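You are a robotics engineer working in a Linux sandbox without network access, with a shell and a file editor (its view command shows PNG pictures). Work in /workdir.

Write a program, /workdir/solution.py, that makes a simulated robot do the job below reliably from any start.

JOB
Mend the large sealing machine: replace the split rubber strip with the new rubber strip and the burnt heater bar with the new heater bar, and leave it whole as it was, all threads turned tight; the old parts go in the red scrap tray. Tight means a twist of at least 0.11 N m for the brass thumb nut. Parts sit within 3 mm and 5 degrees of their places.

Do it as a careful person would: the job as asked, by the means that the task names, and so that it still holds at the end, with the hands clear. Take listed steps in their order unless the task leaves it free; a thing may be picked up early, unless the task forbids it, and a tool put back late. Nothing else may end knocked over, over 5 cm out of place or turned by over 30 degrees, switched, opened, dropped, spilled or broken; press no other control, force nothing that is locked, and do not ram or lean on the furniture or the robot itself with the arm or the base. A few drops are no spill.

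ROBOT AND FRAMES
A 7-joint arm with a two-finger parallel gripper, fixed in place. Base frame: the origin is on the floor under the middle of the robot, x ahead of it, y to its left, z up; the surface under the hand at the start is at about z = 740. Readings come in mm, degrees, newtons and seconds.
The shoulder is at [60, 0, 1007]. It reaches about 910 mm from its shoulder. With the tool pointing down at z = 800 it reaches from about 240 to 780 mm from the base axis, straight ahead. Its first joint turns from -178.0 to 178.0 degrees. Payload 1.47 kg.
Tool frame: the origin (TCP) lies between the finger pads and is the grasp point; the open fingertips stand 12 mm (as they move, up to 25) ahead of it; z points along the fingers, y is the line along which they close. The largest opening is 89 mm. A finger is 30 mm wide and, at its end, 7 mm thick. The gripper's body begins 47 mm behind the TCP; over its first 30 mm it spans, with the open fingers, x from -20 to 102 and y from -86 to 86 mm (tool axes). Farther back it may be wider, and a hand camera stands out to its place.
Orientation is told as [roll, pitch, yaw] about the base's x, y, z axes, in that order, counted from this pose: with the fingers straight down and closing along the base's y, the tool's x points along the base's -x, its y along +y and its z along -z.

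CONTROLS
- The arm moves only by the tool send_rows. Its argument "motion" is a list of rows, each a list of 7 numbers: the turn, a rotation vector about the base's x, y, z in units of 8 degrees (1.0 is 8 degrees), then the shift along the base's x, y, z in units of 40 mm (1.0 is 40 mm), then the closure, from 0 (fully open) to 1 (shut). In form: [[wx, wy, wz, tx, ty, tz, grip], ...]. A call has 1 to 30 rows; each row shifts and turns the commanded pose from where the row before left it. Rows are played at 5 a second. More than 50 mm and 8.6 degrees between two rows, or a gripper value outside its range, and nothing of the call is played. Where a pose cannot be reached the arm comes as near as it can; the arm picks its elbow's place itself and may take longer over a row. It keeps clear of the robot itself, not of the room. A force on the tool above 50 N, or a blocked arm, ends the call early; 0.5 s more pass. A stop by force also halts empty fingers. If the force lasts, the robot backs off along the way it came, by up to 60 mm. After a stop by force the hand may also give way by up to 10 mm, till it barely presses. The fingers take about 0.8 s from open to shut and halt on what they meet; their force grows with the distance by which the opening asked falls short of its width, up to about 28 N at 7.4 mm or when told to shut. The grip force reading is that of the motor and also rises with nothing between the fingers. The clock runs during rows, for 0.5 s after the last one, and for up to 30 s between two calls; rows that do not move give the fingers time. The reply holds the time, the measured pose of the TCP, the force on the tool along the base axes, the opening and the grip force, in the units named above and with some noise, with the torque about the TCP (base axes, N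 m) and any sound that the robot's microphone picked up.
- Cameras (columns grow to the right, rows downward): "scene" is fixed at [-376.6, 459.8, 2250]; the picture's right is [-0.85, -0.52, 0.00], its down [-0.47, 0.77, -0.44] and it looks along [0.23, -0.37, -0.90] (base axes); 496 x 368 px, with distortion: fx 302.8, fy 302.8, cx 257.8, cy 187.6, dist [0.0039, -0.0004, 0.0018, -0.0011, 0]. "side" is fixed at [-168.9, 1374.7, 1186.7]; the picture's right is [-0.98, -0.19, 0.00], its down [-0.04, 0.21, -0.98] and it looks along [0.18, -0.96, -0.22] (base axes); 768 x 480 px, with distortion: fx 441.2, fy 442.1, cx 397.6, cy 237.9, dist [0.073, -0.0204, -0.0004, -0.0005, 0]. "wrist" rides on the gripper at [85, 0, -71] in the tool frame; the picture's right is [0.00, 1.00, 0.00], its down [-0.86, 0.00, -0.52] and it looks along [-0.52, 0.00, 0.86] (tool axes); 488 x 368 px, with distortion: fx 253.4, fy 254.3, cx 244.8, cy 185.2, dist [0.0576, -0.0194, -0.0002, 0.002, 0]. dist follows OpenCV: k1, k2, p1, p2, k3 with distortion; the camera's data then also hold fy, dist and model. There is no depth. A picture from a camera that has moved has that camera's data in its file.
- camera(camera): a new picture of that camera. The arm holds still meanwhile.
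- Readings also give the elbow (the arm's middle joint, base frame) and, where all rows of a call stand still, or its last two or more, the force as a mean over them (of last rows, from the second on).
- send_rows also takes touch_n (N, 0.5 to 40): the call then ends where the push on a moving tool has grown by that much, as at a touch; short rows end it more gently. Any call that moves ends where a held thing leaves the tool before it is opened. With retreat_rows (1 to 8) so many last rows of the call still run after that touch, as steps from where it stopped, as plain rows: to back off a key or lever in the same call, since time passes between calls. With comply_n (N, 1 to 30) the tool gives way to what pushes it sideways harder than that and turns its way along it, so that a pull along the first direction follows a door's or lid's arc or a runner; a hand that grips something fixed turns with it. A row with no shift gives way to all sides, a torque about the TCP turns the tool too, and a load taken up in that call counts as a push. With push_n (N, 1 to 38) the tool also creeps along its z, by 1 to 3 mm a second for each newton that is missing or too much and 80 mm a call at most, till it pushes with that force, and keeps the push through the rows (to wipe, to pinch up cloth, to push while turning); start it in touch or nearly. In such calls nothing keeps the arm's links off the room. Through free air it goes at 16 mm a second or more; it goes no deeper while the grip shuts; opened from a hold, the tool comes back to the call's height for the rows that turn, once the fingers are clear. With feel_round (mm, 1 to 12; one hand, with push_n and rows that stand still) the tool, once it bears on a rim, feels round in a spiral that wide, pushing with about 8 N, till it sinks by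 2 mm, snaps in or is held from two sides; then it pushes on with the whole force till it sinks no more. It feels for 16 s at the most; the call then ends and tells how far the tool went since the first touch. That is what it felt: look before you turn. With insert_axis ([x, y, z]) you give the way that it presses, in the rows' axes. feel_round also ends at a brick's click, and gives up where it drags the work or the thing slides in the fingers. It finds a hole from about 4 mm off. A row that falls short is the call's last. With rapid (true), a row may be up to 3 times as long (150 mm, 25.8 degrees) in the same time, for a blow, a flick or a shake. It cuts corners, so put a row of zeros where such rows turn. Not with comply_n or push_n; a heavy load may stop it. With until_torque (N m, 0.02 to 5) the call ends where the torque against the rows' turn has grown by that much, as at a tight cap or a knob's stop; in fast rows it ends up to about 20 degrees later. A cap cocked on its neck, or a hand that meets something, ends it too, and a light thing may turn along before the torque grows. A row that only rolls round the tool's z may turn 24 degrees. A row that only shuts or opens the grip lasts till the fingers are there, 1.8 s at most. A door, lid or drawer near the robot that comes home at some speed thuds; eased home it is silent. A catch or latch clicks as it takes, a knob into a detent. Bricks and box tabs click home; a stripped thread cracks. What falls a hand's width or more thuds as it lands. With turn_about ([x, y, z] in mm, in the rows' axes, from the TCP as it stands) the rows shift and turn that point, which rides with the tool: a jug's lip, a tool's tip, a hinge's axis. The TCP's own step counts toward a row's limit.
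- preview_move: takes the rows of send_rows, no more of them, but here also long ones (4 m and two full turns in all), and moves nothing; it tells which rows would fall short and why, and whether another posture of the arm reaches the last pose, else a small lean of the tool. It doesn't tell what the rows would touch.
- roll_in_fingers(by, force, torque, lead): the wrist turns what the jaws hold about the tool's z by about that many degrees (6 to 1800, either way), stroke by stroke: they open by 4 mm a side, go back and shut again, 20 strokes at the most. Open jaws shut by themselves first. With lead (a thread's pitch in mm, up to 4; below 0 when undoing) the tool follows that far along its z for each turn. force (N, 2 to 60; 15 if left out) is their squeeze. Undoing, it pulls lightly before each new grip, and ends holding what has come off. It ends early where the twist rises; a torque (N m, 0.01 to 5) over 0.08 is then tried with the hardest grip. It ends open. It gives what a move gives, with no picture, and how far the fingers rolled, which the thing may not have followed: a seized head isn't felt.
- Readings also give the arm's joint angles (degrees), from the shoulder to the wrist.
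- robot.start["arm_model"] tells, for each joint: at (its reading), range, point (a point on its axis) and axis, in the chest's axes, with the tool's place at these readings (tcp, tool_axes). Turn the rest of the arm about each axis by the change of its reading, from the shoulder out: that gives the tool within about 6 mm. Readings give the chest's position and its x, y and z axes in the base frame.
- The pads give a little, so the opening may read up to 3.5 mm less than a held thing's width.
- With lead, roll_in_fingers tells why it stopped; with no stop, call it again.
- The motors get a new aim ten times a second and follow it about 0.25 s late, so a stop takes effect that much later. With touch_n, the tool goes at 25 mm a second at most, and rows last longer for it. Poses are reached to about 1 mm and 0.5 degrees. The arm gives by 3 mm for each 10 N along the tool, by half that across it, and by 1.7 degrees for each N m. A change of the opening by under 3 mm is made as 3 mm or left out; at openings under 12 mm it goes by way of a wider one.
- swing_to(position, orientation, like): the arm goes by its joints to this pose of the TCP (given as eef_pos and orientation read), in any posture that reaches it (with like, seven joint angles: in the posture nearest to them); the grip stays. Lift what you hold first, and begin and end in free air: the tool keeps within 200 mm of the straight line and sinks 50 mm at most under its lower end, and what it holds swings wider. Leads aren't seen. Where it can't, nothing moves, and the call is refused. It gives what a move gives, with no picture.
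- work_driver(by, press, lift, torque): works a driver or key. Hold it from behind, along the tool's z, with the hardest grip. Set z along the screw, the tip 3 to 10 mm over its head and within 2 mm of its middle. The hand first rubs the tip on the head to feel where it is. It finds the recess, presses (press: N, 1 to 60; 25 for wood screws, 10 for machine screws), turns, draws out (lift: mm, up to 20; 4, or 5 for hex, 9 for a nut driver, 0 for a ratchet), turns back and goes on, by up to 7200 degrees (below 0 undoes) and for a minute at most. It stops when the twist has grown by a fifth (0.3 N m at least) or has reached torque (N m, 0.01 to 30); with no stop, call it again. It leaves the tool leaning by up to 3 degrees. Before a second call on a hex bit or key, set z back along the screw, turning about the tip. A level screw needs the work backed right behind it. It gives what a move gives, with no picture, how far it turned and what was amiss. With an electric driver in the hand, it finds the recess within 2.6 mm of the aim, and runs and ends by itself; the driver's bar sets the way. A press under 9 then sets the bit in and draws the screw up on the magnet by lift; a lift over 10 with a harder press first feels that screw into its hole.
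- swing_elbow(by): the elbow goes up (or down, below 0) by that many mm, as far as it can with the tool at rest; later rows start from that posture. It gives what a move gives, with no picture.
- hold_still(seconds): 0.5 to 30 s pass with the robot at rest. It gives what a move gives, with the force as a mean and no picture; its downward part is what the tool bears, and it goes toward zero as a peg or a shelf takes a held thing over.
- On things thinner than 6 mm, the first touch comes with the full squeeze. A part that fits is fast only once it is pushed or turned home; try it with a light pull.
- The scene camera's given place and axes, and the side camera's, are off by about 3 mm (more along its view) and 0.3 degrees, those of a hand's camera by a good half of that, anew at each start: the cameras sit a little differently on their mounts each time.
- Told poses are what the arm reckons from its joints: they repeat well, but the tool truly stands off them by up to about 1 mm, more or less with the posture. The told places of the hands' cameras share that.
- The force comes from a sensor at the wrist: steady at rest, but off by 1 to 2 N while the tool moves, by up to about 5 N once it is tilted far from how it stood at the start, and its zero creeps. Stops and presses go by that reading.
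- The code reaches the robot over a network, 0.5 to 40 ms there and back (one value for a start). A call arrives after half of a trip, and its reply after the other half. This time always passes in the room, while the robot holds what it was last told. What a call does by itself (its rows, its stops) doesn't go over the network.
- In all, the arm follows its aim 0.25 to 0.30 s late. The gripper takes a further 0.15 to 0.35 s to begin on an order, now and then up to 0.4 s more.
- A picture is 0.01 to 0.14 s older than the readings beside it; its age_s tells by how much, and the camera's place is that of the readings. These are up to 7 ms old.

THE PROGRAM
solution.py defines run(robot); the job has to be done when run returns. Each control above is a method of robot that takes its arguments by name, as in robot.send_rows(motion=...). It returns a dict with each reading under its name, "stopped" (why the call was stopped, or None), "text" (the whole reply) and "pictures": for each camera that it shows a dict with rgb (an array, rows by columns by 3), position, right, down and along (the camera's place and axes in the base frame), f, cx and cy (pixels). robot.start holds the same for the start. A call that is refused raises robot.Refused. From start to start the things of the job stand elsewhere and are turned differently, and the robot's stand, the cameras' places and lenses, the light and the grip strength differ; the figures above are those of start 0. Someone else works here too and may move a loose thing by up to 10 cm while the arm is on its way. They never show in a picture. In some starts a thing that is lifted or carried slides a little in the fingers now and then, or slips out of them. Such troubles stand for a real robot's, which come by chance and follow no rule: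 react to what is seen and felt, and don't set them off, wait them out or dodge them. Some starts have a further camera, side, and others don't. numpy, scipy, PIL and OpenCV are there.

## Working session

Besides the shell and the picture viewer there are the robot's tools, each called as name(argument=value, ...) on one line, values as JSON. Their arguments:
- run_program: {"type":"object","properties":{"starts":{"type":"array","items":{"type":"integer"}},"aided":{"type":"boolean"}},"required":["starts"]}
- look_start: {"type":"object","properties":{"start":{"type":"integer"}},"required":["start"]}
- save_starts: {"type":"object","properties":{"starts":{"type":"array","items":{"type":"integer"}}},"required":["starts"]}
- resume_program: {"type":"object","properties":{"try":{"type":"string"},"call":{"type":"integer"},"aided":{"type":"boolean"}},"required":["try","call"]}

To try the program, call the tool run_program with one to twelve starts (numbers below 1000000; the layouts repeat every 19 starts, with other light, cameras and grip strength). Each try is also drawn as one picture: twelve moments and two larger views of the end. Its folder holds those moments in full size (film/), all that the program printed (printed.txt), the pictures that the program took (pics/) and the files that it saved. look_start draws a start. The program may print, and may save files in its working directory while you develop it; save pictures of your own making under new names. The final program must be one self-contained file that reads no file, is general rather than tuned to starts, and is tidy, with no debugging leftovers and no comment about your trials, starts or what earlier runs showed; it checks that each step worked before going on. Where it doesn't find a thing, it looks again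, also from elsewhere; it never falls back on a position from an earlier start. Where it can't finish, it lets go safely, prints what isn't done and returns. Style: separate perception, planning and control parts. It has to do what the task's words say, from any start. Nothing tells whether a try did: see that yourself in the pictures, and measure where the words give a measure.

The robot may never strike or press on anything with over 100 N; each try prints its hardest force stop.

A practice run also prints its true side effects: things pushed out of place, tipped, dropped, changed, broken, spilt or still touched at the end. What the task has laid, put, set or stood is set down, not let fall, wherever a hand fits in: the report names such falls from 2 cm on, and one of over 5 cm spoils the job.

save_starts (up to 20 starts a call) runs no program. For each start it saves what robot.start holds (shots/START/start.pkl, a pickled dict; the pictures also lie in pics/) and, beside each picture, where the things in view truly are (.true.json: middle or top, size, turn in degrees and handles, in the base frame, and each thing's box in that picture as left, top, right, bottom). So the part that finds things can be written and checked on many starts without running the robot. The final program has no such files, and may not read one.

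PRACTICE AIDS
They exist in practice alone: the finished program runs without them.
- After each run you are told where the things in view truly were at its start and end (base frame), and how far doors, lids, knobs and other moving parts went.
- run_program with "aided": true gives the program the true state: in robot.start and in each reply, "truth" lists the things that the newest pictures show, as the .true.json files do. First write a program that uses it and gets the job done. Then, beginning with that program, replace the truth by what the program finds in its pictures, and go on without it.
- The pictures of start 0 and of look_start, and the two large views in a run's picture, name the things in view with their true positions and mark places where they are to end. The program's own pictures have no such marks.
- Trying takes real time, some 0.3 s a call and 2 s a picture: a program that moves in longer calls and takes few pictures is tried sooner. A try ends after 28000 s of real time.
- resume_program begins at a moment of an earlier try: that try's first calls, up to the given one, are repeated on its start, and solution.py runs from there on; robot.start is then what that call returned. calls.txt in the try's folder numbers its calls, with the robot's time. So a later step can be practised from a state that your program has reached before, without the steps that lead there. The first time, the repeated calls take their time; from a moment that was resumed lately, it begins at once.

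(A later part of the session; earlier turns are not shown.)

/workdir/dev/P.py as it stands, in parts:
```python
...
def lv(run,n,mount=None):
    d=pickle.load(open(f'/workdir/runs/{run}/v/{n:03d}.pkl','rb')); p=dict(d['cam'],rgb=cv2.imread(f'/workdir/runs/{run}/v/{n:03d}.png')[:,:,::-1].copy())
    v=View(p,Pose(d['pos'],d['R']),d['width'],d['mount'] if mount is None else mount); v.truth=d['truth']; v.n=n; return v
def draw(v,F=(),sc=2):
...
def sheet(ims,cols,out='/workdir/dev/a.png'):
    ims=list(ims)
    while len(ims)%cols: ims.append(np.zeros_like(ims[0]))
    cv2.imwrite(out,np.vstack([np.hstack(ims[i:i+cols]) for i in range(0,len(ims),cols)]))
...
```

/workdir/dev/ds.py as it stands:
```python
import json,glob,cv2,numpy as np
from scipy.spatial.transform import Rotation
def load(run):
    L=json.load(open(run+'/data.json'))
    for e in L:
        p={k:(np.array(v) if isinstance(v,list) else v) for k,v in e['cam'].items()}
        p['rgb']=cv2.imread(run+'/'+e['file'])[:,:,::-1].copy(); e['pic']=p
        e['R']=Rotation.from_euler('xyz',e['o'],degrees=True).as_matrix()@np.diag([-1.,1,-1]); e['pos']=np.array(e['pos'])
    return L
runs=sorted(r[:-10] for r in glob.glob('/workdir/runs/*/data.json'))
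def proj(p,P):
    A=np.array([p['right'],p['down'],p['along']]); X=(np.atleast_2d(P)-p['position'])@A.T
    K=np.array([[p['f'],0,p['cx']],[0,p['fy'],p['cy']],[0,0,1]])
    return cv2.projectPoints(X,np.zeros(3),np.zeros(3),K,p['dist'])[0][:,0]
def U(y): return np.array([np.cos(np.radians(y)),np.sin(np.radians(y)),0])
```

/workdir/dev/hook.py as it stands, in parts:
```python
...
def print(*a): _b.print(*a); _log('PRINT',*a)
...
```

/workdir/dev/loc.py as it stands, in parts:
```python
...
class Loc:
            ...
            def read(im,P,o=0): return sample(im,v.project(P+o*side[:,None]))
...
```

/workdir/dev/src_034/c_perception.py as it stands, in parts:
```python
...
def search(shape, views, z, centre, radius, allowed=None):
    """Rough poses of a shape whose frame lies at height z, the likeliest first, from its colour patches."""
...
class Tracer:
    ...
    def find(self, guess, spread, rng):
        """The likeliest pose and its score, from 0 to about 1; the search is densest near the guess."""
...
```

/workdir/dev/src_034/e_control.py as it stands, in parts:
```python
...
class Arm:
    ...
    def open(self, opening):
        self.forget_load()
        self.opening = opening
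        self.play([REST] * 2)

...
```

run_program(starts=[115,117,118,127,129,130,131,132], aided=true)

```text
start 115: the program ran to its end; ended at 851 s after 458 calls; force stops 0; side effects: none; picture: runs/036_start115/film.png
truly, at the start (base frame, mm): large vacuum sealer middle [512.0, 260.0, 758.0], turned -99.0 degrees; new heater bar middle [708.0, 288.0, 746.0], turned -94.0 degrees; brass thumb nut middle [504.0, 385.0, 773.0], turned -99.0 degrees; brass thumb nut middle [464.0, 144.0, 773.0], turned -99.0 degrees; foam ring middle [526.0, 258.0, 768.0], turned -99.0 degrees; foam ring middle [601.0, 245.0, 768.0], turned -99.0 degrees; new rubber strip middle [758.0, 258.0, 747.0], turned -90.0 degrees; split rubber strip middle [642.0, 238.0, 767.0], turned -99.0 degrees; burnt heater bar middle [484.0, 264.0, 767.0], turned -99.0 degrees; scrap top [606.0, -38.0, 744.0], turned -95.0 degrees
truly, at the end (base frame, mm): large vacuum sealer middle [512.0, 260.0, 758.0], turned -99.0 degrees; new heater bar middle [484.0, 264.0, 767.0], turned -99.0 degrees; brass thumb nut middle [504.0, 385.0, 773.0], turned 134.0 degrees; brass thumb nut middle [464.0, 144.0, 773.0], turned 38.0 degrees; foam ring middle [526.0, 258.0, 768.0], turned -99.0 degrees; foam ring middle [600.0, 245.0, 768.0], turned -99.0 degrees; new rubber strip middle [642.0, 238.0, 767.0], turned -99.0 degrees; split rubber strip middle [612.0, -12.0, 751.0], turned 174.0 degrees; burnt heater bar middle [607.0, -40.0, 750.0], turned 175.0 degrees; scrap top [607.0, -38.0, 744.0], turned -95.0 degrees; large sealer lid middle [614.0, 243.0, 752.0], turned to 180.0 degrees (shut 0.0, open 180.0); white card box lid flap middle [563.0, 519.0, 741.0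], turned to 0.0 degrees (shut 90.0, open 0.0); white card box right lid wing middle [472.0, 598.0, 741.0], turned to 0.0 degrees (shut 90.0, open 0.0)
truly, parts that move: white card box lid flap turns from 90 (shut) to 0 (open) degrees: 0 at the start, 0 to 0 on the way, 0 at the end; white card box right lid wing turns from 90 (shut) to 0 (open) degrees: 0 at the start, 0 to 0 on the way, 0 at the end; large sealer lid turns from 0 (shut) to 180 (open) degrees: 180 at the start, 180 to 180 on the way, 180 at the end; white card box lid turns from 90 (shut) to 0 (open) degrees: 0 at the start, 0 to 0 on the way, 0 at the end; white card box left lid wing turns from 90 (shut) to 0 (open) degrees: 0 at the start, 0 to 0 on the way, 0 at the end; white card box right back ear turns from 90 (shut) to 0 (open) degrees: 0 at the start, 0 to 0 on the way, 0 at the end
A nut is tight, at 0.23 N m.
A nut is tight, at 0.21 N m.

start 117: the program ran to its end; ended at 943 s after 511 calls; force stops 0; side effects: none; picture: runs/036_start117/film.png
truly, at the start (base frame, mm): large vacuum sealer middle [482.0, 327.0, 758.0], turned -96.0 degrees; new heater bar middle [574.0, 105.0, 746.0], turned 175.0 degrees; brass thumb nut middle [468.0, 452.0, 773.0], turned -96.0 degrees; brass thumb nut middle [441.0, 209.0, 773.0], turned -96.0 degrees; foam ring middle [496.0, 326.0, 768.0], turned -96.0 degrees; foam ring middle [572.0, 317.0, 768.0], turned -96.0 degrees; new rubber strip middle [764.0, 300.0, 745.0], turned -107.0 degrees; split rubber strip middle [613.0, 313.0, 767.0], turned -96.0 degrees; burnt heater bar middle [454.0, 330.0, 767.0], turned -96.0 degrees; scrap top [592.0, 10.0, 744.0], turned -92.0 degrees; red scrap tray middle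 [592.0, 10.0, 751.0], turned -92.0 degrees; large sealer lid middle [585.0, 316.0, 752.0], turned to 180.0 degrees (shut 0.0, open 180.0)
truly, at the end (base frame, mm): large vacuum sealer middle [482.0, 327.0, 758.0], turned -96.0 degrees; new heater bar middle [454.0, 329.0, 767.0], turned -96.0 degrees; brass thumb nut middle [468.0, 451.0, 773.0], turned 9.0 degrees; brass thumb nut middle [441.0, 209.0, 773.0], turned -4.0 degrees; foam ring middle [496.0, 325.0, 768.0], turned -96.0 degrees; foam ring middle [571.0, 317.0, 768.0], turned -96.0 degrees; new rubber strip middle [613.0, 312.0, 767.0], turned 84.0 degrees; split rubber strip middle [594.0, 36.0, 751.0], turned 177.0 degrees; burnt heater bar middle [591.0, 8.0, 750.0], turned 178.0 degrees; scrap top [592.0, 10.0, 744.0], turned -92.0 degrees; large sealer lid middle [585.0, 315.0, 752.0], turned to 180.0 degrees (shut 0.0, open 180.0); white card box lid flap middle [563.0, 519.0, 741.0], turned to 0.0 degrees (shut 90.0, open 0.0); white card box right lid wing middle [472.0, 598.0, 741.0], turned to 0.0 degrees (shut 90.0, open 0.0); white card box lid middle [563.0, 600.0, 741.0], turned to 0.0 degrees (shut 90.0, open 0.0)
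truly, parts that move: large sealer lid turns from 0 (shut) to 180 (open) degrees: 180 at the start, 180 to 180 on the way, 180 at the end; white card box lid flap turns from 90 (shut) to 0 (open) degrees: 0 at the start, 0 to 0 on the way, 0 at the end; white card box right lid wing turns from 90 (shut) to 0 (open) degrees: 0 at the start, 0 to 0 on the way, 0 at the end; white card box lid turns from 90 (shut) to 0 (open) degrees: 0 at the start, 0 to 0 on the way, 0 at the end; white card box left lid wing turns from 90 (shut) to 0 (open) degrees: 0 at the start, 0 to 0 on the way, 0 at the end; white card box right back ear turns from 90 (shut) to 0 (open) degrees: 0 at the start, 0 to 0 on the way, 0 at the end
A nut is tight, at 0.20 N m.
A nut is tight, at 0.21 N m.

start 118: the program ran to its end; ended at 947 s after 536 calls; force stops 0; side effects: none; picture: runs/036_start118/film.png
truly, at the start (base frame, mm): large vacuum sealer middle [433.0, 287.0, 758.0], turned -93.0 degrees; new heater bar middle [650.0, 238.0, 746.0], turned -84.0 degrees; brass thumb nut middle [410.0, 410.0, 773.0], turned -93.0 degrees; brass thumb nut middle [399.0, 166.0, 773.0], turned -93.0 degrees; foam ring middle [447.0, 286.0, 768.0], turned -93.0 degrees; foam ring middle [523.0, 283.0, 768.0], turned -93.0 degrees; new rubber strip middle [696.0, 205.0, 747.0], turned -88.0 degrees; split rubber strip middle [564.0, 281.0, 767.0], turned -93.0 degrees; burnt heater bar middle [405.0, 288.0, 767.0], turned -93.0 degrees; scrap top [536.0, -91.0, 744.0], turned -80.0 degrees; large sealer lid middle [536.0, 282.0, 752.0], turned to 180.0 degrees (shut 0.0, open 180.0); red scrap tray middle [536.0, -91.0, 751.0], turned -80.0 degrees; leaflet middle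 [827.0, 91.0, 873.0], turned -91.0 degrees; white card box lid flap middle [513.0, 469.0, 741.0], turned to 0.0 degrees (shut 90.0, open 0.0)
truly, at the end (base frame, mm): large vacuum sealer middle [432.0, 287.0, 758.0], turned -93.0 degrees; new heater bar middle [403.0, 289.0, 767.0], turned -93.0 degrees; brass thumb nut middle [410.0, 410.0, 773.0], turned 135.0 degrees; brass thumb nut middle [397.0, 167.0, 773.0], turned 44.0 degrees; foam ring middle [446.0, 286.0, 768.0], turned -93.0 degrees; foam ring middle [522.0, 282.0, 768.0], turned -93.0 degrees; new rubber strip middle [564.0, 280.0, 767.0], turned -93.0 degrees; split rubber strip middle [529.0, -65.0, 751.0], turned -170.0 degrees; burnt heater bar middle [535.0, -93.0, 750.0], turned -170.0 degrees; scrap top [536.0, -90.0, 744.0], turned -80.0 degrees; large sealer lid middle [535.0, 282.0, 752.0], turned to 180.0 degrees (shut 0.0, open 180.0); white card box lid flap middle [513.0, 469.0, 741.0], turned to 0.0 degrees (shut 90.0, open 0.0); white card box right lid wing middle [422.0, 548.0, 741.0], turned to 0.0 degrees (shut 90.0, open 0.0); white card box lid middle [513.0, 550.0, 741.0], turned to 0.0 degrees (shut 90.0, open 0.0); white card box right back ear middle [413.0, 637.0, 741.0], turned to 0.0 degrees (shut 90.0, open 0.0); white card box left lid wing middle [604.0, 548.0, 741.0], turned to 0.0 degrees (shut 90.0, open 0.0)
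truly, parts that move: large sealer lid turns from 0 (shut) to 180 (open) degrees: 180 at the start, 180 to 180 on the way, 180 at the end; white card box lid flap turns from 90 (shut) to 0 (open) degrees: 0 at the start, 0 to 0 on the way, 0 at the end; white card box right lid wing turns from 90 (shut) to 0 (open) degrees: 0 at the start, 0 to 0 on the way, 0 at the end; white card box right back ear turns from 90 (shut) to 0 (open) degrees: 0 at the start, 0 to 0 on the way, 0 at the end; white card box lid turns from 90 (shut) to 0 (open) degrees: 0 at the start, 0 to 0 on the way, 0 at the end; white card box left lid wing turns from 90 (shut) to 0 (open) degrees: 0 at the start, 0 to 0 on the way, 0 at the end; white card box left back ear turns from 90 (shut) to 0 (open) degrees: 0 at the start, 0 to 0 on the way, 0 at the end
A nut is tight, at 0.21 N m.
A nut is tight, at 0.22 N m.

start 127: the program ran to its end; ended at 868 s after 500 calls; force stops 0; side effects: none; picture: runs/036_start127/film.png
truly, at the start (base frame, mm): large vacuum sealer middle [396.0, 252.0, 758.0], turned -88.0 degrees; new heater bar middle [604.0, 238.0, 746.0], turned -90.0 degrees; brass thumb nut middle [364.0, 373.0, 773.0], turned -88.0 degrees; brass thumb nut middle [373.0, 129.0, 773.0], turned -88.0 degrees; foam ring middle [410.0, 253.0, 768.0], turned -88.0 degrees; foam ring middle [486.0, 256.0, 768.0], turned -88.0 degrees; new rubber strip middle [654.0, 297.0, 747.0], turned -91.0 degrees; split rubber strip middle [528.0, 257.0, 767.0], turned -88.0 degrees; burnt heater bar middle [368.0, 251.0, 767.0], turned -88.0 degrees; scrap top [484.0, -22.0, 744.0], turned -98.0 degrees; red scrap tray middle [484.0, -22.0, 751.0], turned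 -98.0 degrees; large sealer lid middle [500.0, 256.0, 752.0], turned to 180.0 degrees (shut 0.0, open 180.0); leaflet middle [811.0, 184.0, 873.0], turned -98.0 degrees
truly, at the end (base frame, mm): large vacuum sealer middle [395.0, 252.0, 758.0], turned -88.0 degrees; new heater bar middle [368.0, 251.0, 767.0], turned -88.0 degrees; brass thumb nut middle [362.0, 373.0, 773.0], turned -112.0 degrees; brass thumb nut middle [372.0, 129.0, 773.0], turned -131.0 degrees; foam ring middle [409.0, 253.0, 768.0], turned -88.0 degrees; foam ring middle [485.0, 256.0, 768.0], turned -88.0 degrees; new rubber strip middle [527.0, 257.0, 767.0], turned -88.0 degrees; split rubber strip middle [488.0, 6.0, 751.0], turned 171.0 degrees; burnt heater bar middle [484.0, -24.0, 750.0], turned 172.0 degrees; scrap top [484.0, -22.0, 744.0], turned -98.0 degrees; large sealer lid middle [499.0, 256.0, 752.0], turned to 180.0 degrees (shut 0.0, open 180.0); white card box lid flap middle [463.0, 519.0, 741.0], turned to 0.0 degrees (shut 90.0, open 0.0); white card box right lid wing middle [372.0, 598.0, 741.0], turned to 0.0 degrees (shut 90.0, open 0.0); white card box lid middle [463.0, 600.0, 741.0], turned to 0.0 degrees (shut 90.0, open 0.0); white card box left lid wing middle [554.0, 598.0, 741.0], turned to 0.0 degrees (shut 90.0, open 0.0); white card box right back ear middle [363.0, 687.0, 741.0], turned to 0.0 degrees (shut 90.0, open 0.0)
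truly, parts that move: large sealer lid turns from 0 (shut) to 180 (open) degrees: 180 at the start, 180 to 180 on the way, 180 at the end; white card box right lid wing turns from 90 (shut) to 0 (open) degrees: 0 at the start, 0 to 0 on the way, 0 at the end; white card box lid flap turns from 90 (shut) to 0 (open) degrees: 0 at the start, 0 to 0 on the way, 0 at the end; white card box right back ear turns from 90 (shut) to 0 (open) degrees: 0 at the start, 0 to 0 on the way, 0 at the end; white card box lid turns from 90 (shut) to 0 (open) degrees: 0 at the start, 0 to 0 on the way, 0 at the end; white card box left lid wing turns from 90 (shut) to 0 (open) degrees: 0 at the start, 0 to 0 on the way, 0 at the end
A nut is tight, at 0.20 N m.
A nut is tight, at 0.11 N m.

start 129: the program ran to its end; ended at 1050 s after 589 calls; force stops 0; side effects: none; picture: runs/036_start129/film.png
truly, at the start (base frame, mm): large vacuum sealer middle [479.0, 328.0, 758.0], turned -94.0 degrees; new heater bar middle [653.0, 265.0, 746.0], turned -90.0 degrees; brass thumb nut middle [460.0, 452.0, 773.0], turned -94.0 degrees; brass thumb nut middle [442.0, 208.0, 773.0], turned -94.0 degrees; foam ring middle [493.0, 327.0, 768.0], turned -94.0 degrees; foam ring middle [569.0, 321.0, 768.0], turned -94.0 degrees; new rubber strip middle [748.0, 264.0, 745.0], turned 95.0 degrees; split rubber strip middle [611.0, 318.0, 767.0], turned -94.0 degrees; burnt heater bar middle [451.0, 330.0, 767.0], turned -94.0 degrees; scrap top [603.0, -13.0, 744.0], turned -111.0 degrees; white card box right lid wing middle [422.0, 598.0, 741.0], turned to 0.0 degrees (shut 90.0, open 0.0)
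truly, at the end (base frame, mm): large vacuum sealer middle [479.0, 328.0, 758.0], turned -94.0 degrees; new heater bar middle [451.0, 329.0, 767.0], turned -94.0 degrees; brass thumb nut middle [459.0, 451.0, 773.0], turned 126.0 degrees; brass thumb nut middle [443.0, 208.0, 773.0], turned 19.0 degrees; foam ring middle [493.0, 327.0, 768.0], turned -94.0 degrees; foam ring middle [569.0, 322.0, 768.0], turned -94.0 degrees; new rubber strip middle [610.0, 319.0, 767.0], turned 86.0 degrees; split rubber strip middle [614.0, 12.0, 751.0], turned -21.0 degrees; burnt heater bar middle [604.0, -15.0, 750.0], turned 159.0 degrees; scrap top [604.0, -13.0, 744.0], turned -111.0 degrees; large sealer lid middle [582.0, 321.0, 752.0], turned to 180.0 degrees (shut 0.0, open 180.0); white card box lid flap middle [513.0, 519.0, 741.0], turned to 0.0 degrees (shut 90.0, open 0.0); white card box right lid wing middle [422.0, 598.0, 741.0], turned to 0.0 degrees (shut 90.0, open 0.0); white card box lid middle [513.0, 600.0, 741.0], turned to 0.0 degrees (shut 90.0, open 0.0)
truly, parts that move: white card box right lid wing turns from 90 (shut) to 0 (open) degrees: 0 at the start, 0 to 0 on the way, 0 at the end; large sealer lid turns from 0 (shut) to 180 (open) degrees: 180 at the start, 180 to 180 on the way, 180 at the end; white card box lid flap turns from 90 (shut) to 0 (open) degrees: 0 at the start, 0 to 0 on the way, 0 at the end; white card box lid turns from 90 (shut) to 0 (open) degrees: 0 at the start, 0 to 0 on the way, 0 at the end; white card box left lid wing turns from 90 (shut) to 0 (open) degrees: 0 at the start, 0 to 0 on the way, 0 at the end; white card box right back ear turns from 90 (shut) to 0 (open) degrees: 0 at the start, 0 to 0 on the way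, 0 at the end; white card box left back ear turns from 90 (shut) to 0 (open) degrees: 0 at the start, 0 to 0 on the way, 0 at the end; white card box back wall turns from 90 (shut) to 0 (open) degrees: -0 at the start, -0 to -0 on the way, -0 at the end
A nut is tight, at 0.20 N m.
A nut is tight, at 0.17 N m.

start 130: the program ran to its end; ended at 1011 s after 570 calls; force stops 0; side effects: none; picture: runs/036_start130/film.png
truly, at the start (base frame, mm): large vacuum sealer middle [476.0, 363.0, 759.0], turned -90.0 degrees; new heater bar middle [691.0, 334.0, 746.0], turned -104.0 degrees; brass thumb nut middle [448.0, 485.0, 776.0], turned -90.0 degrees; brass thumb nut middle [447.0, 241.0, 774.0], turned -90.0 degrees; foam ring middle [490.0, 363.0, 769.0], turned -90.0 degrees; foam ring middle [566.0, 363.0, 769.0], turned -90.0 degrees; new rubber strip middle [495.0, 130.0, 745.0], turned 23.0 degrees; split rubber strip middle [608.0, 363.0, 768.0], turned -90.0 degrees; burnt heater bar middle [448.0, 364.0, 769.0], turned -90.0 degrees; scrap top [569.0, -24.0, 744.0], turned -81.0 degrees
truly, at the end (base frame, mm): large vacuum sealer middle [477.0, 363.0, 759.0], turned -91.0 degrees; new heater bar middle [449.0, 363.0, 769.0], turned -91.0 degrees; brass thumb nut middle [450.0, 485.0, 776.0], turned 131.0 degrees; brass thumb nut middle [447.0, 241.0, 774.0], turned 17.0 degrees; foam ring middle [491.0, 362.0, 769.0], turned -91.0 degrees; foam ring middle [567.0, 362.0, 769.0], turned -91.0 degrees; new rubber strip middle [609.0, 361.0, 768.0], turned 89.0 degrees; split rubber strip middle [543.0, -18.0, 751.0], turned -172.0 degrees; burnt heater bar middle [572.0, -39.0, 750.0], turned -171.0 degrees;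 scrap top [570.0, -24.0, 744.0], turned -81.0 degrees; large sealer lid middle [580.0, 362.0, 753.0], turned to 180.0 degrees (shut 0.0, open 180.0); white card box lid flap middle [513.0, 519.0, 741.0], turned to -0.2 degrees (shut 90.0, open 0.0); white card box right lid wing middle [422.0, 598.0, 742.0], turned to -0.0 degrees (shut 90.0, open 0.0); white card box lid middle [513.0, 600.0, 742.0], turned to -0.0 degrees (shut 90.0, open 0.0)
truly, parts that move: white card box right lid wing turns from 90 (shut) to 0 (open) degrees: -0 at the start, -0 to -0 on the way, -0 at the end; large sealer lid turns from 0 (shut) to 180 (open) degrees: 180 at the start, 180 to 180 on the way, 180 at the end; white card box lid flap turns from 90 (shut) to 0 (open) degrees: -0.2 at the start, -0.3 to -0.2 on the way, -0.2 at the end; white card box lid turns from 90 (shut) to 0 (open) degrees: 0 at the start, 0 to 0 on the way, -0 at the end; white card box left lid wing turns from 90 (shut) to 0 (open) degrees: 0 at the start, 0 to 0.1 on the way, 0.1 at the end; white card box right back ear turns from 90 (shut) to 0 (open) degrees: -0 at the start, -0 to -0 on the way, -0 at the end; white card box back wall turns from 90 (shut) to 0 (open) degrees: -0 at the start, -0 to -0 on the way, -0 at the end
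A nut is tight, at 0.21 N m.
A nut is tight, at 0.20 N m.

start 131: the program ran to its end; ended at 908 s after 525 calls; force stops 0; side effects: none; picture: runs/036_start131/film.png
truly, at the start (base frame, mm): large vacuum sealer middle [474.0, 204.0, 758.0], turned -93.0 degrees; new heater bar middle [672.0, 250.0, 746.0], turned -80.0 degrees; brass thumb nut middle [452.0, 328.0, 773.0], turned -93.0 degrees; brass thumb nut middle [439.0, 84.0, 773.0], turned -93.0 degrees; foam ring middle [488.0, 204.0, 768.0], turned -93.0 degrees; foam ring middle [564.0, 200.0, 768.0], turned -93.0 degrees; new rubber strip middle [736.0, 209.0, 747.0], turned -95.0 degrees; split rubber strip middle [606.0, 197.0, 767.0], turned -93.0 degrees; burnt heater bar middle [446.0, 206.0, 767.0], turned -93.0 degrees; scrap top [592.0, -59.0, 744.0], turned -95.0 degrees; large sealer lid middle [577.0, 199.0, 752.0], turned to 180.0 degrees (shut 0.0, open 180.0); red scrap tray middle [592.0, -59.0, 751.0], turned -95.0 degrees
truly, at the end (base frame, mm): large vacuum sealer middle [473.0, 204.0, 758.0], turned -93.0 degrees; new heater bar middle [445.0, 206.0, 767.0], turned -93.0 degrees; brass thumb nut middle [452.0, 328.0, 773.0], turned -67.0 degrees; brass thumb nut middle [438.0, 84.0, 773.0], turned 77.0 degrees; foam ring middle [487.0, 204.0, 768.0], turned -93.0 degrees; foam ring middle [563.0, 199.0, 768.0], turned -93.0 degrees; new rubber strip middle [605.0, 197.0, 767.0], turned -93.0 degrees; split rubber strip middle [596.0, -33.0, 751.0], turned 175.0 degrees; burnt heater bar middle [594.0, -61.0, 750.0], turned 176.0 degrees; scrap top [592.0, -59.0, 744.0], turned -95.0 degrees; large sealer lid middle [576.0, 199.0, 752.0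], turned to 180.0 degrees (shut 0.0, open 180.0); white card box lid flap middle [563.0, 469.0, 741.0], turned to 0.0 degrees (shut 90.0, open 0.0); white card box right lid wing middle [472.0, 548.0, 741.0], turned to 0.0 degrees (shut 90.0, open 0.0); white card box lid middle [563.0, 550.0, 741.0], turned to 0.0 degrees (shut 90.0, open 0.0)
truly, parts that move: large sealer lid turns from 0 (shut) to 180 (open) degrees: 180 at the start, 180 to 180 on the way, 180 at the end; white card box right lid wing turns from 90 (shut) to 0 (open) degrees: 0 at the start, 0 to 0 on the way, 0 at the end; white card box lid flap turns from 90 (shut) to 0 (open) degrees: 0 at the start, 0 to 0 on the way, 0 at the end; white card box lid turns from 90 (shut) to 0 (open) degrees: 0 at the start, 0 to 0 on the way, 0 at the end; white card box right back ear turns from 90 (shut) to 0 (open) degrees: 0 at the start, 0 to 0 on the way, 0 at the end; white card box left lid wing turns from 90 (shut) to 0 (open) degrees: 0 at the start, 0 to 0 on the way, 0 at the end
A nut is tight, at 0.22 N m.
A nut is tight, at 0.21 N m.

start 132: the program ran to its end; ended at 935 s after 503 calls; force stops 0; side effects: none; picture: runs/036_start132/film.png
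truly, at the start (base frame, mm): large vacuum sealer middle [236.0, 427.0, 758.0], turned -53.0 degrees; new heater bar middle [416.0, 508.0, 746.0], turned -45.0 degrees; brass thumb nut middle [140.0, 508.0, 773.0], turned -53.0 degrees; brass thumb nut middle [287.0, 313.0, 773.0], turned -53.0 degrees; foam ring middle [247.0, 436.0, 768.0], turned -53.0 degrees; foam ring middle [308.0, 482.0, 768.0], turned -53.0 degrees; new rubber strip middle [422.0, 589.0, 745.0], turned -45.0 degrees; split rubber strip middle [341.0, 507.0, 767.0], turned -53.0 degrees; burnt heater bar middle [214.0, 410.0, 767.0], turned -53.0 degrees; scrap top [566.0, 238.0, 744.0], turned -48.0 degrees; large sealer lid middle [318.0, 490.0, 752.0], turned to 180.0 degrees (shut 0.0, open 180.0); red scrap tray middle [566.0, 238.0, 751.0], turned -48.0 degrees; white card box lid flap middle [137.0, 589.0, 741.0], turned to 0.0 degrees (shut 90.0, open 0.0)
truly, at the end (base frame, mm): large vacuum sealer middle [236.0, 427.0, 758.0], turned -53.0 degrees; new heater bar middle [214.0, 410.0, 767.0], turned -53.0 degrees; brass thumb nut middle [140.0, 508.0, 773.0], turned -32.0 degrees; brass thumb nut middle [287.0, 313.0, 773.0], turned 104.0 degrees; foam ring middle [247.0, 436.0, 768.0], turned -53.0 degrees; foam ring middle [308.0, 482.0, 768.0], turned -53.0 degrees; new rubber strip middle [341.0, 507.0, 767.0], turned 127.0 degrees; split rubber strip middle [549.0, 258.0, 751.0], turned -139.0 degrees; burnt heater bar middle [568.0, 237.0, 750.0], turned -139.0 degrees; scrap top [566.0, 239.0, 744.0], turned -49.0 degrees; white card box lid flap middle [137.0, 589.0, 741.0], turned to 0.0 degrees (shut 90.0, open 0.0); large sealer lid middle [318.0, 490.0, 752.0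], turned to 180.0 degrees (shut 0.0, open 180.0); white card box right lid wing middle [17.0, 580.0, 741.0], turned to 0.0 degrees (shut 90.0, open 0.0); white card box lid middle [79.0, 646.0, 741.0], turned to 0.0 degrees (shut 90.0, open 0.0); white card box right back ear middle [-52.0, 636.0, 741.0], turned to 0.0 degrees (shut 90.0, open 0.0); white card box left lid wing middle [146.0, 709.0, 741.0], turned to 0.0 degrees (shut 90.0, open 0.0)
truly, parts that move: large sealer lid turns from 0 (shut) to 180 (open) degrees: 180 at the start, 180 to 180 on the way, 180 at the end; white card box lid flap turns from 90 (shut) to 0 (open) degrees: 0 at the start, 0 to 0 on the way, 0 at the end; white card box right lid wing turns from 90 (shut) to 0 (open) degrees: 0 at the start, 0 to 0 on the way, 0 at the end; white card box lid turns from 90 (shut) to 0 (open) degrees: 0 at the start, 0 to 0 on the way, 0 at the end; white card box left lid wing turns from 90 (shut) to 0 (open) degrees: 0 at the start, 0 to 0 on the way, 0 at the end; white card box right back ear turns from 90 (shut) to 0 (open) degrees: 0 at the start, 0 to 0 on the way, 0 at the end
A nut is tight, at 0.20 N m.
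A nut is tight, at 0.21 N m.
```

```bash
cd /workdir && cat > dev/tw.py <<'E'
import glob,re,sys
for f in sorted(glob.glob(f'runs/{sys.argv[1]}*/log.txt')):
    L=open(f).read().split('\n'); seq=None
    for l in L:
        if '> tighten_nut' in l: seq=[]
        elif seq is not None:
            m=re.search(r'#\d+ (\d+)r d\[.*?\](.*?) t\d+ .* T (\S+) (\S+) (\S+) w (\S+)',l)
            if 'touch_top' in l or 'STEP' in l:
                s=' '.join(seq); i=s.find('!'); print(f[9:17],s[max(i-8,0):][-150:]); seq=None
            elif m:
                if float(m[6])>25: 
                    if not seq or not seq[-1].startswith('|'): seq.append('|')
                    seq[-1]='|(%d)'%round(100*float(m[5]))
                else: seq.append(('!' if 'stopped' in l else '')+'%d'%round(100*float(m[5])))
E
python dev/tw.py 036; awk '/STEP 12/{p=1} p' runs/036_start127/log.txt | tail -28 | cut -c1-130; grep -n -E "STEP|> (lay_on|set_down|scrap|tip_over)|TRUE.*stopped|stopped.*TRUE" runs/036_start130/log.txt | cut -c1-200 | head -40
```

```text
start115 (-1) -4 !0 -1 -1 -3 -4 |(-2) -4 -2 |(-2) 0 -3 |(-2) -1 -3 |(-2) 0 !-7 -4 4 10 24 21 21 |(-2)
start115 (-1) -3 !0 -3 -2 -3 -4 |(-2) -2 -4 |(-2) -2 -3 |(-2) -1 -2 |(-1) -2 -3 |(-2) -1 -1 |(-1) -1 !-11 12 15 24 19 12 13 20 |(-2)
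start117 |(0) -1 !-1 -1 1 1 -1 |(0) 2 -1 |(1) 2 -1 |(1) 0 -2 |(1) 0 1 |(0) 2 0 |(0) -1 !2 -1 -1 0 !-7 2 13 21 22 20 |(-1)
start117 (-1) -1 !0 0 -2 -2 -2 |(-1) 2 -2 |(0) -2 !-1 -1 |(-1) -1 -2 -2 -1 |(-1) 0 !-7 5 10 26 21 20 |(1)
start118 |(0) -1 !-1 0 -1 |(1) 1 2 -1 |(1) 2 0 |(1) -1 !3 3 11 13 16 17 22 31 25 |(0)
start118  |(0) 1 !-7 14 14 30 24 16 19 22 |(0)
start127 |(2) 0 !3 2 0 2 0 |(1) 0 !4 2 0 3 3 |(2) 1 4 |(1) 0 !4 2 -1 0 3 |(2) 2 1 |(1) 0 -1 |(1) 1 !3 -1 -1 1 !-4 4 |(1) 4 14 15 21 27 25 |(2)
start127 |(2) 1 !2 1 1 2 2 |(1) 3 0 |(1) 0 2 |(1) -1 3 |(2) 2 !0 0 0 -1 !3 0 1 4 2 |(1) 0 3 |(2) 1 !-2 10 9 21 17 19 24 12 17 12 |(1) 10 12 7 18 22 11 |(0)
start129  |(2) 2 !3 -1 0 0 0 |(1) 1 !1 5 21 24 18 27 |(1)
start129 |(1) 1 !0 1 1 1 !2 2 1 1 3 |(1) 0 2 |(1) 3 2 |(1) 2 0 |(1) 3 -1 |(1) 1 3 |(1) 1 !0 -1 7 19 15 18 20 22 12 16 |(1) 6 29 18 15 16 19 |(1)
start130 |(1) 1 !0 2 0 2 2 |(1) -1 !-1 1 1 1 3 |(2) 2 -1 |(1) 3 0 |(0) 3 1 |(2) 1 !2 1 0 0 1 |(0) 0 !3 2 1 -2 !-4 9 12 17 18 22 22 12 22 |(1)
start130  |(0) 1 !0 0 0 1 0 |(1) 3 -1 |(0) 1 !3 0 0 -1 !-1 0 0 -1 -1 |(1) 0 !1 2 -1 1 -1 |(2) 2 !-6 10 20 22 14 24 18 9 19 |(0) 4 26 18 21 22 |(1)
start131 (-2) -2 !0 10 |(-1) 6 14 14 10 20 22 21 |(-2)
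start131 (-2) -2 !-10 3 18 18 15 14 9 16 21 6 |(-2) -10 19 24 |(-2)
start132  |(1) 0 !-10 14 |(1) -6 16 18 13 21 22 11 24 |(1)
start132  |(1) 1 !-4 1 8 22 30 23 |(1)
 . #477 2r d[0.0 0.0 0.0] t836 p 361.9 373.0 801.5 o 0.1 -0.4 150.2 F -0.6 -0.7 -0.5 T 0.23 -0.07 0.09 w 20.7 q7 82   
 . #478 2r d[0.0 0.0 0.0] t837 p 361.9 373.0 801.5 o 0.1 -0.4 142.2 F 0.7 -0.3 -0.6 T 0.13 0.10 0.21 w 20.7 q7 90   
 . #479 2r d[0.0 0.0 0.0] t838 p 362.1 373.0 801.5 o 0.1 -0.4 134.3 F 1.1 0.6 -0.7 T 0.18 0.01 0.17 w 20.5 q7 98   
 . #480 2r d[0.0 0.0 0.0] t839 p 361.9 373.2 801.5 o 0.0 -0.4 126.6 F -0.2 -0.2 -0.7 T 0.12 0.00 0.19 w 20.7 q7 105   
 . #481 2r d[0.0 0.0 0.0] t840 p 362.1 373.1 801.5 o 0.1 -0.4 118.3 F -0.1 -0.9 -0.6 T 0.16 -0.07 0.24 w 20.7 q7 113   
 . #482 2r d[0.0 0.0 0.0] t841 p 362.2 373.1 801.5 o 0.1 -0.4 110.0 F 0.6 -0.7 -0.5 T 0.06 0.04 0.12 w 20.7 q7 121   
 . #483 2r d[0.0 0.0 0.0] t842 p 362.1 373.7 801.5 o 0.0 -0.5 102.4 F 0.2 0.4 -0.7 T 0.08 0.04 0.17 w 20.7 q7 128   
 . #484 2r d[0.0 0.0 0.0] t843 p 362.5 372.6 801.6 o -0.1 -0.6 94.3 F 2.4 -0.6 -0.5 T 0.12 -0.01 0.12 w 20.7 q7 136   
 . #485 2r d[0.0 0.0 0.0] t844 p 362.5 372.6 801.5 o -0.1 -0.6 93.8 F 0.2 -0.5 -0.4 T 0.08 0.01 0.01 w 29.7 q7 136   
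 . #486 13r d[0.0 0.0 0.0] t847 p 362.3 373.1 801.3 o 0.0 -0.5 11.0 F 0.3 -0.7 -0.5 T 0.11 0.03 0.01 w 29.7 q7 -123   
 . #487 2r d[1.1 -0.0 1.2] t848 p 363.1 373.5 802.7 o -0.1 0.0 10.9 F 0.3 -0.5 -0.7 T 0.06 0.02 0.01 w 29.7 q7 -123   
 . #488 2r d[0.0 0.0 0.0] t850 p 363.1 373.0 802.6 o -0.1 0.0 10.9 F 0.7 0.2 -0.6 T -0.17 0.01 0.10 w 20.7 q7 -123   
 . #489 2r d[0.0 0.0 0.0] t851 p 363.2 373.0 802.6 o -0.1 0.0 3.3 F 0.6 -1.0 -0.3 T 0.19 0.06 0.12 w 20.7 q7 -116   
 . #490 2r d[0.0 0.0 0.0] t852 p 363.2 372.9 802.5 o -0.1 0.0 -4.8 F 0.0 -1.4 0.7 T -0.10 -0.01 0.07 w 20.7 q7 -109   
 . #491 2r d[0.0 0.0 0.0] t853 p 363.0 372.9 802.5 o -0.1 0.0 -12.5 F -0.6 -2.1 1.2 T -0.02 0.02 0.18 w 20.7 q7 -102   
 . #492 2r d[0.0 0.0 0.0] t854 p 363.0 372.8 802.4 o -0.2 0.0 -20.7 F 0.3 -0.8 -0.1 T 0.06 0.00 0.22 w 20.7 q7 -94   
 . #493 2r d[0.0 0.0 0.0] t855 p 363.1 372.6 802.4 o -0.2 0.1 -28.7 F 0.6 -0.6 -0.4 T 0.18 0.05 0.11 w 20.7 q7 -87   
 . #494 2r d[0.0 0.0 0.0] t856 p 363.1 372.6 802.4 o -0.2 0.1 -29.2 F 0.3 -0.4 -0.7 T 0.06 0.04 0.00 w 29.7 q7 -87   
 > touch_top 22.0 -122.0
  . #495 2r d[0.0 0.0 17.0] t857 p 362.5 372.7 819.4 o -0.2 0.1 -29.2 F -0.2 -0.5 -0.7 T 0.07 -0.04 0.01 w 29.7 q7 -88   
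  . #496 2r d[0.0 0.0 0.0] t858 p 362.5 372.8 819.4 o -0.2 0.1 -29.2 F -0.1 -0.5 -0.4 T 0.08 -0.03 0.02 w 0.0 q7 -88   
  . #497 17r d[1.5 0.4 -4.0] t862 p 364.7 373.6 814.9 o 0.0 0.0 -88.1 F 0.3 -1.0 -0.7 T 0.14 0.03 0.01 w 0.0 q7 -32   
  . #498 8r d[0.0 0.0 -10.5] touch t864 p 364.5 373.8 807.2 o 0.0 0.0 -88.1 F -0.1 -1.1 0.1 T 0.10 0.01 0.02 w 0.0 q7 -32 stopped 
 < touch_top -0.23
PRINT A nut is tight, at 0.11 N m.
> withdraw
 . #499 2r d[0.0 0.0 0.0] t866 p 364.8 373.8 807.7 o 0.1 0.0 -88.1 F 1.0 -0.1 1.2 T 0.04 -0.03 0.01 w 7.6 q7 -32   
 . #500 10r d[-39.4 -48.3 192.3] t868 p 325.0 325.8 999.3 o 0.0 0.0 -88.1 F 0.2 -0.4 -0.5 T 0.05 0.02 0.01 w 8.1 q7 -46   
1:STEP 0 at call 0
61:STEP 1 at call 38
62:> scrap split strip
84: > lay_on_tray 4.0
94:  > set_down 4.0
95:   . #60 19r d[0.0 0.0 -26.8] touch t111 p 565.5 1.3 774.9 o 0.2 -0.1 -171.0 F -0.1 0.2 3.8 T -0.06 0.51 -0.01 w 10.9 q7 -8 stopped in row 18: the force on the tool chan  TRUE 565 1 751 y-171 t0 74
98:STEP 2 at call 62
129:  > tip_over new strip
173:  > lay_on_tray 3.0
182:   > set_down 3.0
183:    . #93 19r d[0.0 0.0 -26.0] touch t174 p 643.0 -37.6 791.9 o 0.1 0.2 -80.9 F 0.4 -0.1 0.4 T 0.06 0.08 -0.01 w 13.6 q7 -98 stopped in row 18: the force on the tool chan  TRUE 643 -37 768 y99 t91
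214:  > tip_over new strip
261:   . #125 19r d[0.0 0.0 -18.0] touch t230 p 622.5 -40.5 781.2 o -61.6 -0.1 99.1 F 2.6 -1.9 -2.2 T 0.24 -0.20 0.24 w 13.6 q7 33 stopped in row 14: the force on the tool chan  TRUE 643 -37 770 y99 t
340:   . #157 14r d[0.0 0.0 -8.6] touch t285 p 603.1 362.7 797.4 o -0.1 -0.6 89.8 F 0.8 0.4 -0.2 T 0.01 0.08 -0.02 w 10.9 q7 121 stopped in row 8: the force on the tool chang  TRUE 603 363 772 y90 t1 
343:  . #160 10r d[0.0 0.0 -5.9] touch t290 p 607.4 362.5 794.7 o 0.0 -0.5 89.8 F 0.6 0.1 0.7 T 0.00 0.15 0.01 w 10.9 q7 121 stopped in row 10: the force on the tool chan  TRUE 608 363 769 y90 t0 762 
344: . #161 6r d[0.0 0.0 -4.3] touch t292 p 607.4 362.5 794.6 o 0.0 -0.5 89.8 F 0.8 0.3 0.7 T -0.02 0.18 0.01 w 10.9 q7 121 stopped in row 4: the force on the tool chang  TRUE 607 363 769 y90 t0 762 7
353:STEP 3 at call 169
378:STEP 4 at call 188
440:  > set_down
441:   . #243 15r d[0.0 0.0 -20.9] touch t434 p 488.9 238.8 799.4 o 0.0 0.0 0.0 F 0.5 -0.3 0.0 T 0.04 0.09 0.01 w 20.8 q7 -138 stopped in row 13: the force on the tool chan  TRUE 489 239 774 y50 t1 76
444:STEP 5 at call 245
514:  > set_down
515:   . #308 15r d[0.0 0.0 -19.7] touch t559 p 489.9 487.0 801.4 o 0.4 -0.2 -0.2 F 0.0 0.2 0.1 T -0.01 0.00 0.02 w 20.8 q7 -114 stopped in row 13: the force on the tool chan  TRUE 491 487 776 y163 t1
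518:STEP 6 at call 310
519:> scrap burnt heater bar
536: > lay_on_tray 4.0
546:  > set_down 4.0
547:   . #327 18r d[0.0 0.0 -25.4] touch t592 p 571.4 -27.2 786.0 o 0.2 0.2 -171.1 F 0.6 -0.3 0.1 T 0.01 0.01 -0.03 w 14.1 q7 -11 stopped in row 9: the force on the tool chang  TRUE 572 -27 762 y-171 
549: > lay_on_tray 4.0
558:  > set_down 4.0
559:   . #333 18r d[0.0 0.0 -25.4] touch t602 p 572.5 -39.2 774.8 o 0.1 -0.3 -171.0 F 0.5 -0.3 -0.2 T 0.04 0.07 0.02 w 14.1 q7 -13 stopped in row 17: the force on the tool chan  TRUE 572 -39 751 y-171
563:STEP 7 at call 336
640:   . #364 14r d[0.0 0.0 -8.8] touch t658 p 453.0 363.7 807.7 o -0.1 0.7 -90.2 F 0.7 0.1 -0.3 T 0.07 0.10 0.01 w 14.1 q7 -38 stopped in row 8: the force on the tool chang  TRUE 453 364 784 y-90 t1 
649:STEP 8 at call 372
663:STEP 9 at call 380
700: . #402 22r d[0.0 0.0 -12.1] touch t725 p 447.0 241.0 804.2 o 0.0 0.3 -0.6 F -0.7 0.5 0.1 T 0.00 0.03 0.00 w 20.8 q7 -135 stopped in row 17: the force on the tool chan  TRUE 447 241 778 y49 t0 768
703: . #405 7r d[0.0 0.0 4.0] touch t731 p 447.5 240.7 803.8 o 0.4 0.4 71.8 F 0.9 0.7 0.0 T 0.06 0.12 0.00 w 20.8 q7 140 stopped in row 4: the force on the tool chang  TRUE 447 241 777 y122 t0 768 787
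705:STEP 10 at call 406
772:STEP 11 at call 468
812: . #493 21r d[0.0 0.0 -11.9] touch t878 p 448.5 484.8 807.4 o 0.2 0.0 -0.1 F 0.6 0.8 -1.4 T -0.01 0.03 0.03 w 20.8 q7 -105 stopped in row 18: the force on the tool chan  TRUE 449 485 780 y164 t1 7
```

```bash
cd /workdir && cat > /tmp/a.py <<'E'
import pickle,glob
last=None
for f in sorted(glob.glob('runs/036_start130/v/*.pkl')):
    d=pickle.load(open(f,'rb')); t=d['truth'].get('split rubber strip'); r=d['truth'].get('red scrap tray')
    s=(t[0]['centre'],t[0]['yaw'],t[0]['tilt'],r and r[0]['centre']) if t else None
    if s!=last: print(f[-7:],d['call'],s); last=s
E
python /tmp/a.py; sed -n 94,97p runs/036_start130/log.txt | cut -c1-210; sed -n 257,268p runs/036_start130/log.txt | cut -c1-210
```

```text
001.pkl 5 ([608.0, 363.0, 768.0], -90.0, 0, None)
003.pkl 11 ([608.0, 363.0, 768.0], -90.0, 0, [569.0, -24.0, 751.0])
014.pkl 58 ([565.0, 5.0, 798.0], -171.0, 0, [569.0, -24.0, 751.0])
015.pkl 66 ([565.0, 1.0, 751.0], -171.0, 0, [569.0, -24.0, 751.0])
017.pkl 75 ([542.0, -20.0, 751.0], -172.0, 0, [569.0, -24.0, 751.0])
021.pkl 99 ([543.0, -20.0, 751.0], -172.0, 0, [569.0, -24.0, 751.0])
026.pkl 133 ([543.0, -20.0, 751.0], -172.0, 0, [570.0, -24.0, 751.0])
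030.pkl 154 ([543.0, -20.0, 751.0], -172.0, 0, [570.0, -25.0, 751.0])
035.pkl 331 ([543.0, -19.0, 751.0], -172.0, 0, [570.0, -24.0, 751.0])
036.pkl 340 ([543.0, -18.0, 751.0], -172.0, 0, [570.0, -24.0, 751.0])
  > set_down 4.0
   . #60 19r d[0.0 0.0 -26.8] touch t111 p 565.5 1.3 774.9 o 0.2 -0.1 -171.0 F -0.1 0.2 3.8 T -0.06 0.51 -0.01 w 10.9 q7 -8 stopped in row 18: the force on the tool chan  TRUE 565 1 751 y-171 t0 744 758
   . #61 2r d[0.0 0.0 0.0] t113 p 565.6 1.3 774.9 o 0.2 -0.1 -171.0 F 0.3 -0.2 0.2 T 0.03 0.05 0.01 w 17.9 q7 -8   
   . #62 2r d[0.0 0.0 20.0] t114 p 565.0 1.5 795.5 o 0.3 0.1 -171.0 F 0.3 -0.1 0.3 T 0.01 0.06 0.01 w 17.9 q7 -8   
    . #121 2r d[0.0 0.0 0.0] t222 p 643.1 -36.8 790.6 o 0.2 -0.2 99.0 F 0.5 0.0 0.1 T 0.02 0.10 0.01 w 13.6 q7 72   
    . #122 3r d[0.0 0.0 12.0] t223 p 642.4 -37.1 803.0 o 0.2 -0.2 99.1 F 0.5 -0.1 -0.5 T 0.03 0.08 0.00 w 13.6 q7 72   TRUE 642 -37 780 y99 t90 774 785
   . #123 2r d[0.6 -0.4 14.0] t224 p 643.5 -37.5 816.9 o 0.2 0.3 99.2 F 0.6 -0.2 -0.6 T 0.02 0.10 0.01 w 13.6 q7 73   TRUE 643 -38 794 y99 t90 787 800
   . #124 9r d[-20.7 -2.9 -23.8] t226 p 622.1 -40.5 793.2 o -61.6 0.1 99.1 F 2.6 -2.1 -2.7 T 0.21 -0.14 0.31 w 13.6 q7 34   TRUE 643 -38 782 y99 t28 773 791
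   . #125 19r d[0.0 0.0 -18.0] touch t230 p 622.5 -40.5 781.2 o -61.6 -0.1 99.1 F 2.6 -1.9 -2.2 T 0.24 -0.20 0.24 w 13.6 q7 33 stopped in row 14: the force on the tool chan  TRUE 643 -37 770 y99 t28 761 779
   . #126 2r d[0.0 0.0 0.0] t231 p 622.5 -40.4 781.2 o -61.6 0.0 99.1 F 2.4 -1.8 -2.7 T 0.18 -0.18 0.26 w 18.4 q7 33   
   . #127 11r d[-17.8 -2.9 0.0] t234 p 604.9 -43.9 781.3 o -61.6 0.0 99.1 F 2.6 -2.2 -2.6 T 0.20 -0.17 0.33 w 18.4 q7 34   
   . #128 3r d[0.0 0.0 50.0] t235 p 604.3 -43.5 831.4 o -61.6 0.0 99.1 F 2.8 -2.3 -2.7 T 0.22 -0.17 0.34 w 18.4 q7 37   
   . #129 9r d[38.7 6.0 0.6] t237 p 642.8 -38.4 832.1 o -0.2 -0.3 99.3 F 0.5 -0.2 -0.3 T 0.03 0.08 0.01 w 18.4 q7 73   
  . #130 2r d[0.0 0.0 0.0] t238 p 642.8 -38.4 832.1 o -0.2 -0.3 99.3 F 0.5 -0.2 -0.2 T 0.04 0.09 0.02 w 39.7 q7 73   
  . #131 8r d[-17.3 89.2 -4.1] t241 p 625.7 51.1 828.0 o -0.1 0.2 99.3 F 0.6 -0.1 -0.5 T 0.03 0.11 0.01 w 39.7 q7 83   
  . #132 2r d[0.0 0.0 0.0] t242 p 625.7 51.0 828.1 o -0.1 0.2 99.3 F 0.7 -0.2 -0.5 T 0.05 0.12 0.01 w 39.7 q7 83   
```

```bash
cd /workdir && sed -n 98,132p runs/036_start130/log.txt | grep -v "  fit " | cut -c1-190; python - <<'E'
exec(open('dev/P.py').read())
sheet([draw(lv('036_start130',n),sc=1) for n in (15,16,17,18)],2)
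E
```

```text
STEP 2 at call 62
> fit_strip
 > fetch new strip
  . #63 2r d[0.0 0.0 0.0] t115 p 564.9 1.4 794.4 o 0.3 0.1 -171.0 F 0.5 0.1 0.3 T -0.01 0.08 0.00 w 40.0 q7 -8   
  . #64 10r d[-153.0 93.3 11.6] t118 p 411.8 94.7 806.7 o 0.1 0.0 -157.1 F 0.7 -0.3 0.1 T 0.05 0.10 0.02 w 40.0 q7 -8   
  . #65 2r d[0.0 0.0 0.0] t119 p 412.0 94.7 806.9 o 0.1 0.1 -157.1 F 0.6 -0.2 0.2 T 0.04 0.09 0.02 w 40.0 q7 -8   
    view 15
  > follow
  < follow 0.5 new strip 495.1 129.6 740.0 y23.0 p-0.0 foot 1 TRUE 495 130 745 y23 t90 740 751
  . #67 30r d[157.4 -120.2 10.1] t126 p 569.5 -25.6 816.3 o -0.3 -0.3 37.8 F 0.1 -0.5 -0.1 T 0.09 0.03 0.00 w 40.0 q7 130   
  . #68 8r d[8.2 190.6 -11.0] t128 p 577.4 164.8 805.8 o -0.3 -0.3 37.8 F 0.4 0.2 0.2 T -0.04 0.06 0.01 w 40.0 q7 152   
  . #69 2r d[0.0 0.0 0.0] t129 p 577.4 164.7 806.0 o -0.3 -0.3 37.8 F 0.3 0.4 0.1 T -0.06 0.06 0.01 w 40.0 q7 152   
    view 16
  > follow
  < follow 0.3 new strip 495.1 129.7 740.0 y23.1 p-0.0 foot 1 TRUE 495 130 745 y23 t90 740 751
  > tip_over new strip
   . #71 2r d[0.0 0.0 0.0] t130 p 577.4 164.7 806.0 o -0.3 -0.3 37.8 F 0.4 0.2 0.1 T -0.04 0.07 0.01 w 25.9 q7 152   
   . #72 30r d[-50.5 -238.1 11.0] t137 p 527.5 -73.2 816.8 o 0.0 0.2 -163.9 F 0.3 0.0 0.1 T 0.01 0.06 0.00 w 25.9 q7 -27   
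   . #73 15r d[0.0 0.0 73.0] t140 p 527.4 -72.8 890.0 o 0.2 0.1 -92.9 F 0.4 -0.3 0.1 T 0.05 0.07 0.00 w 25.9 q7 -96   
```

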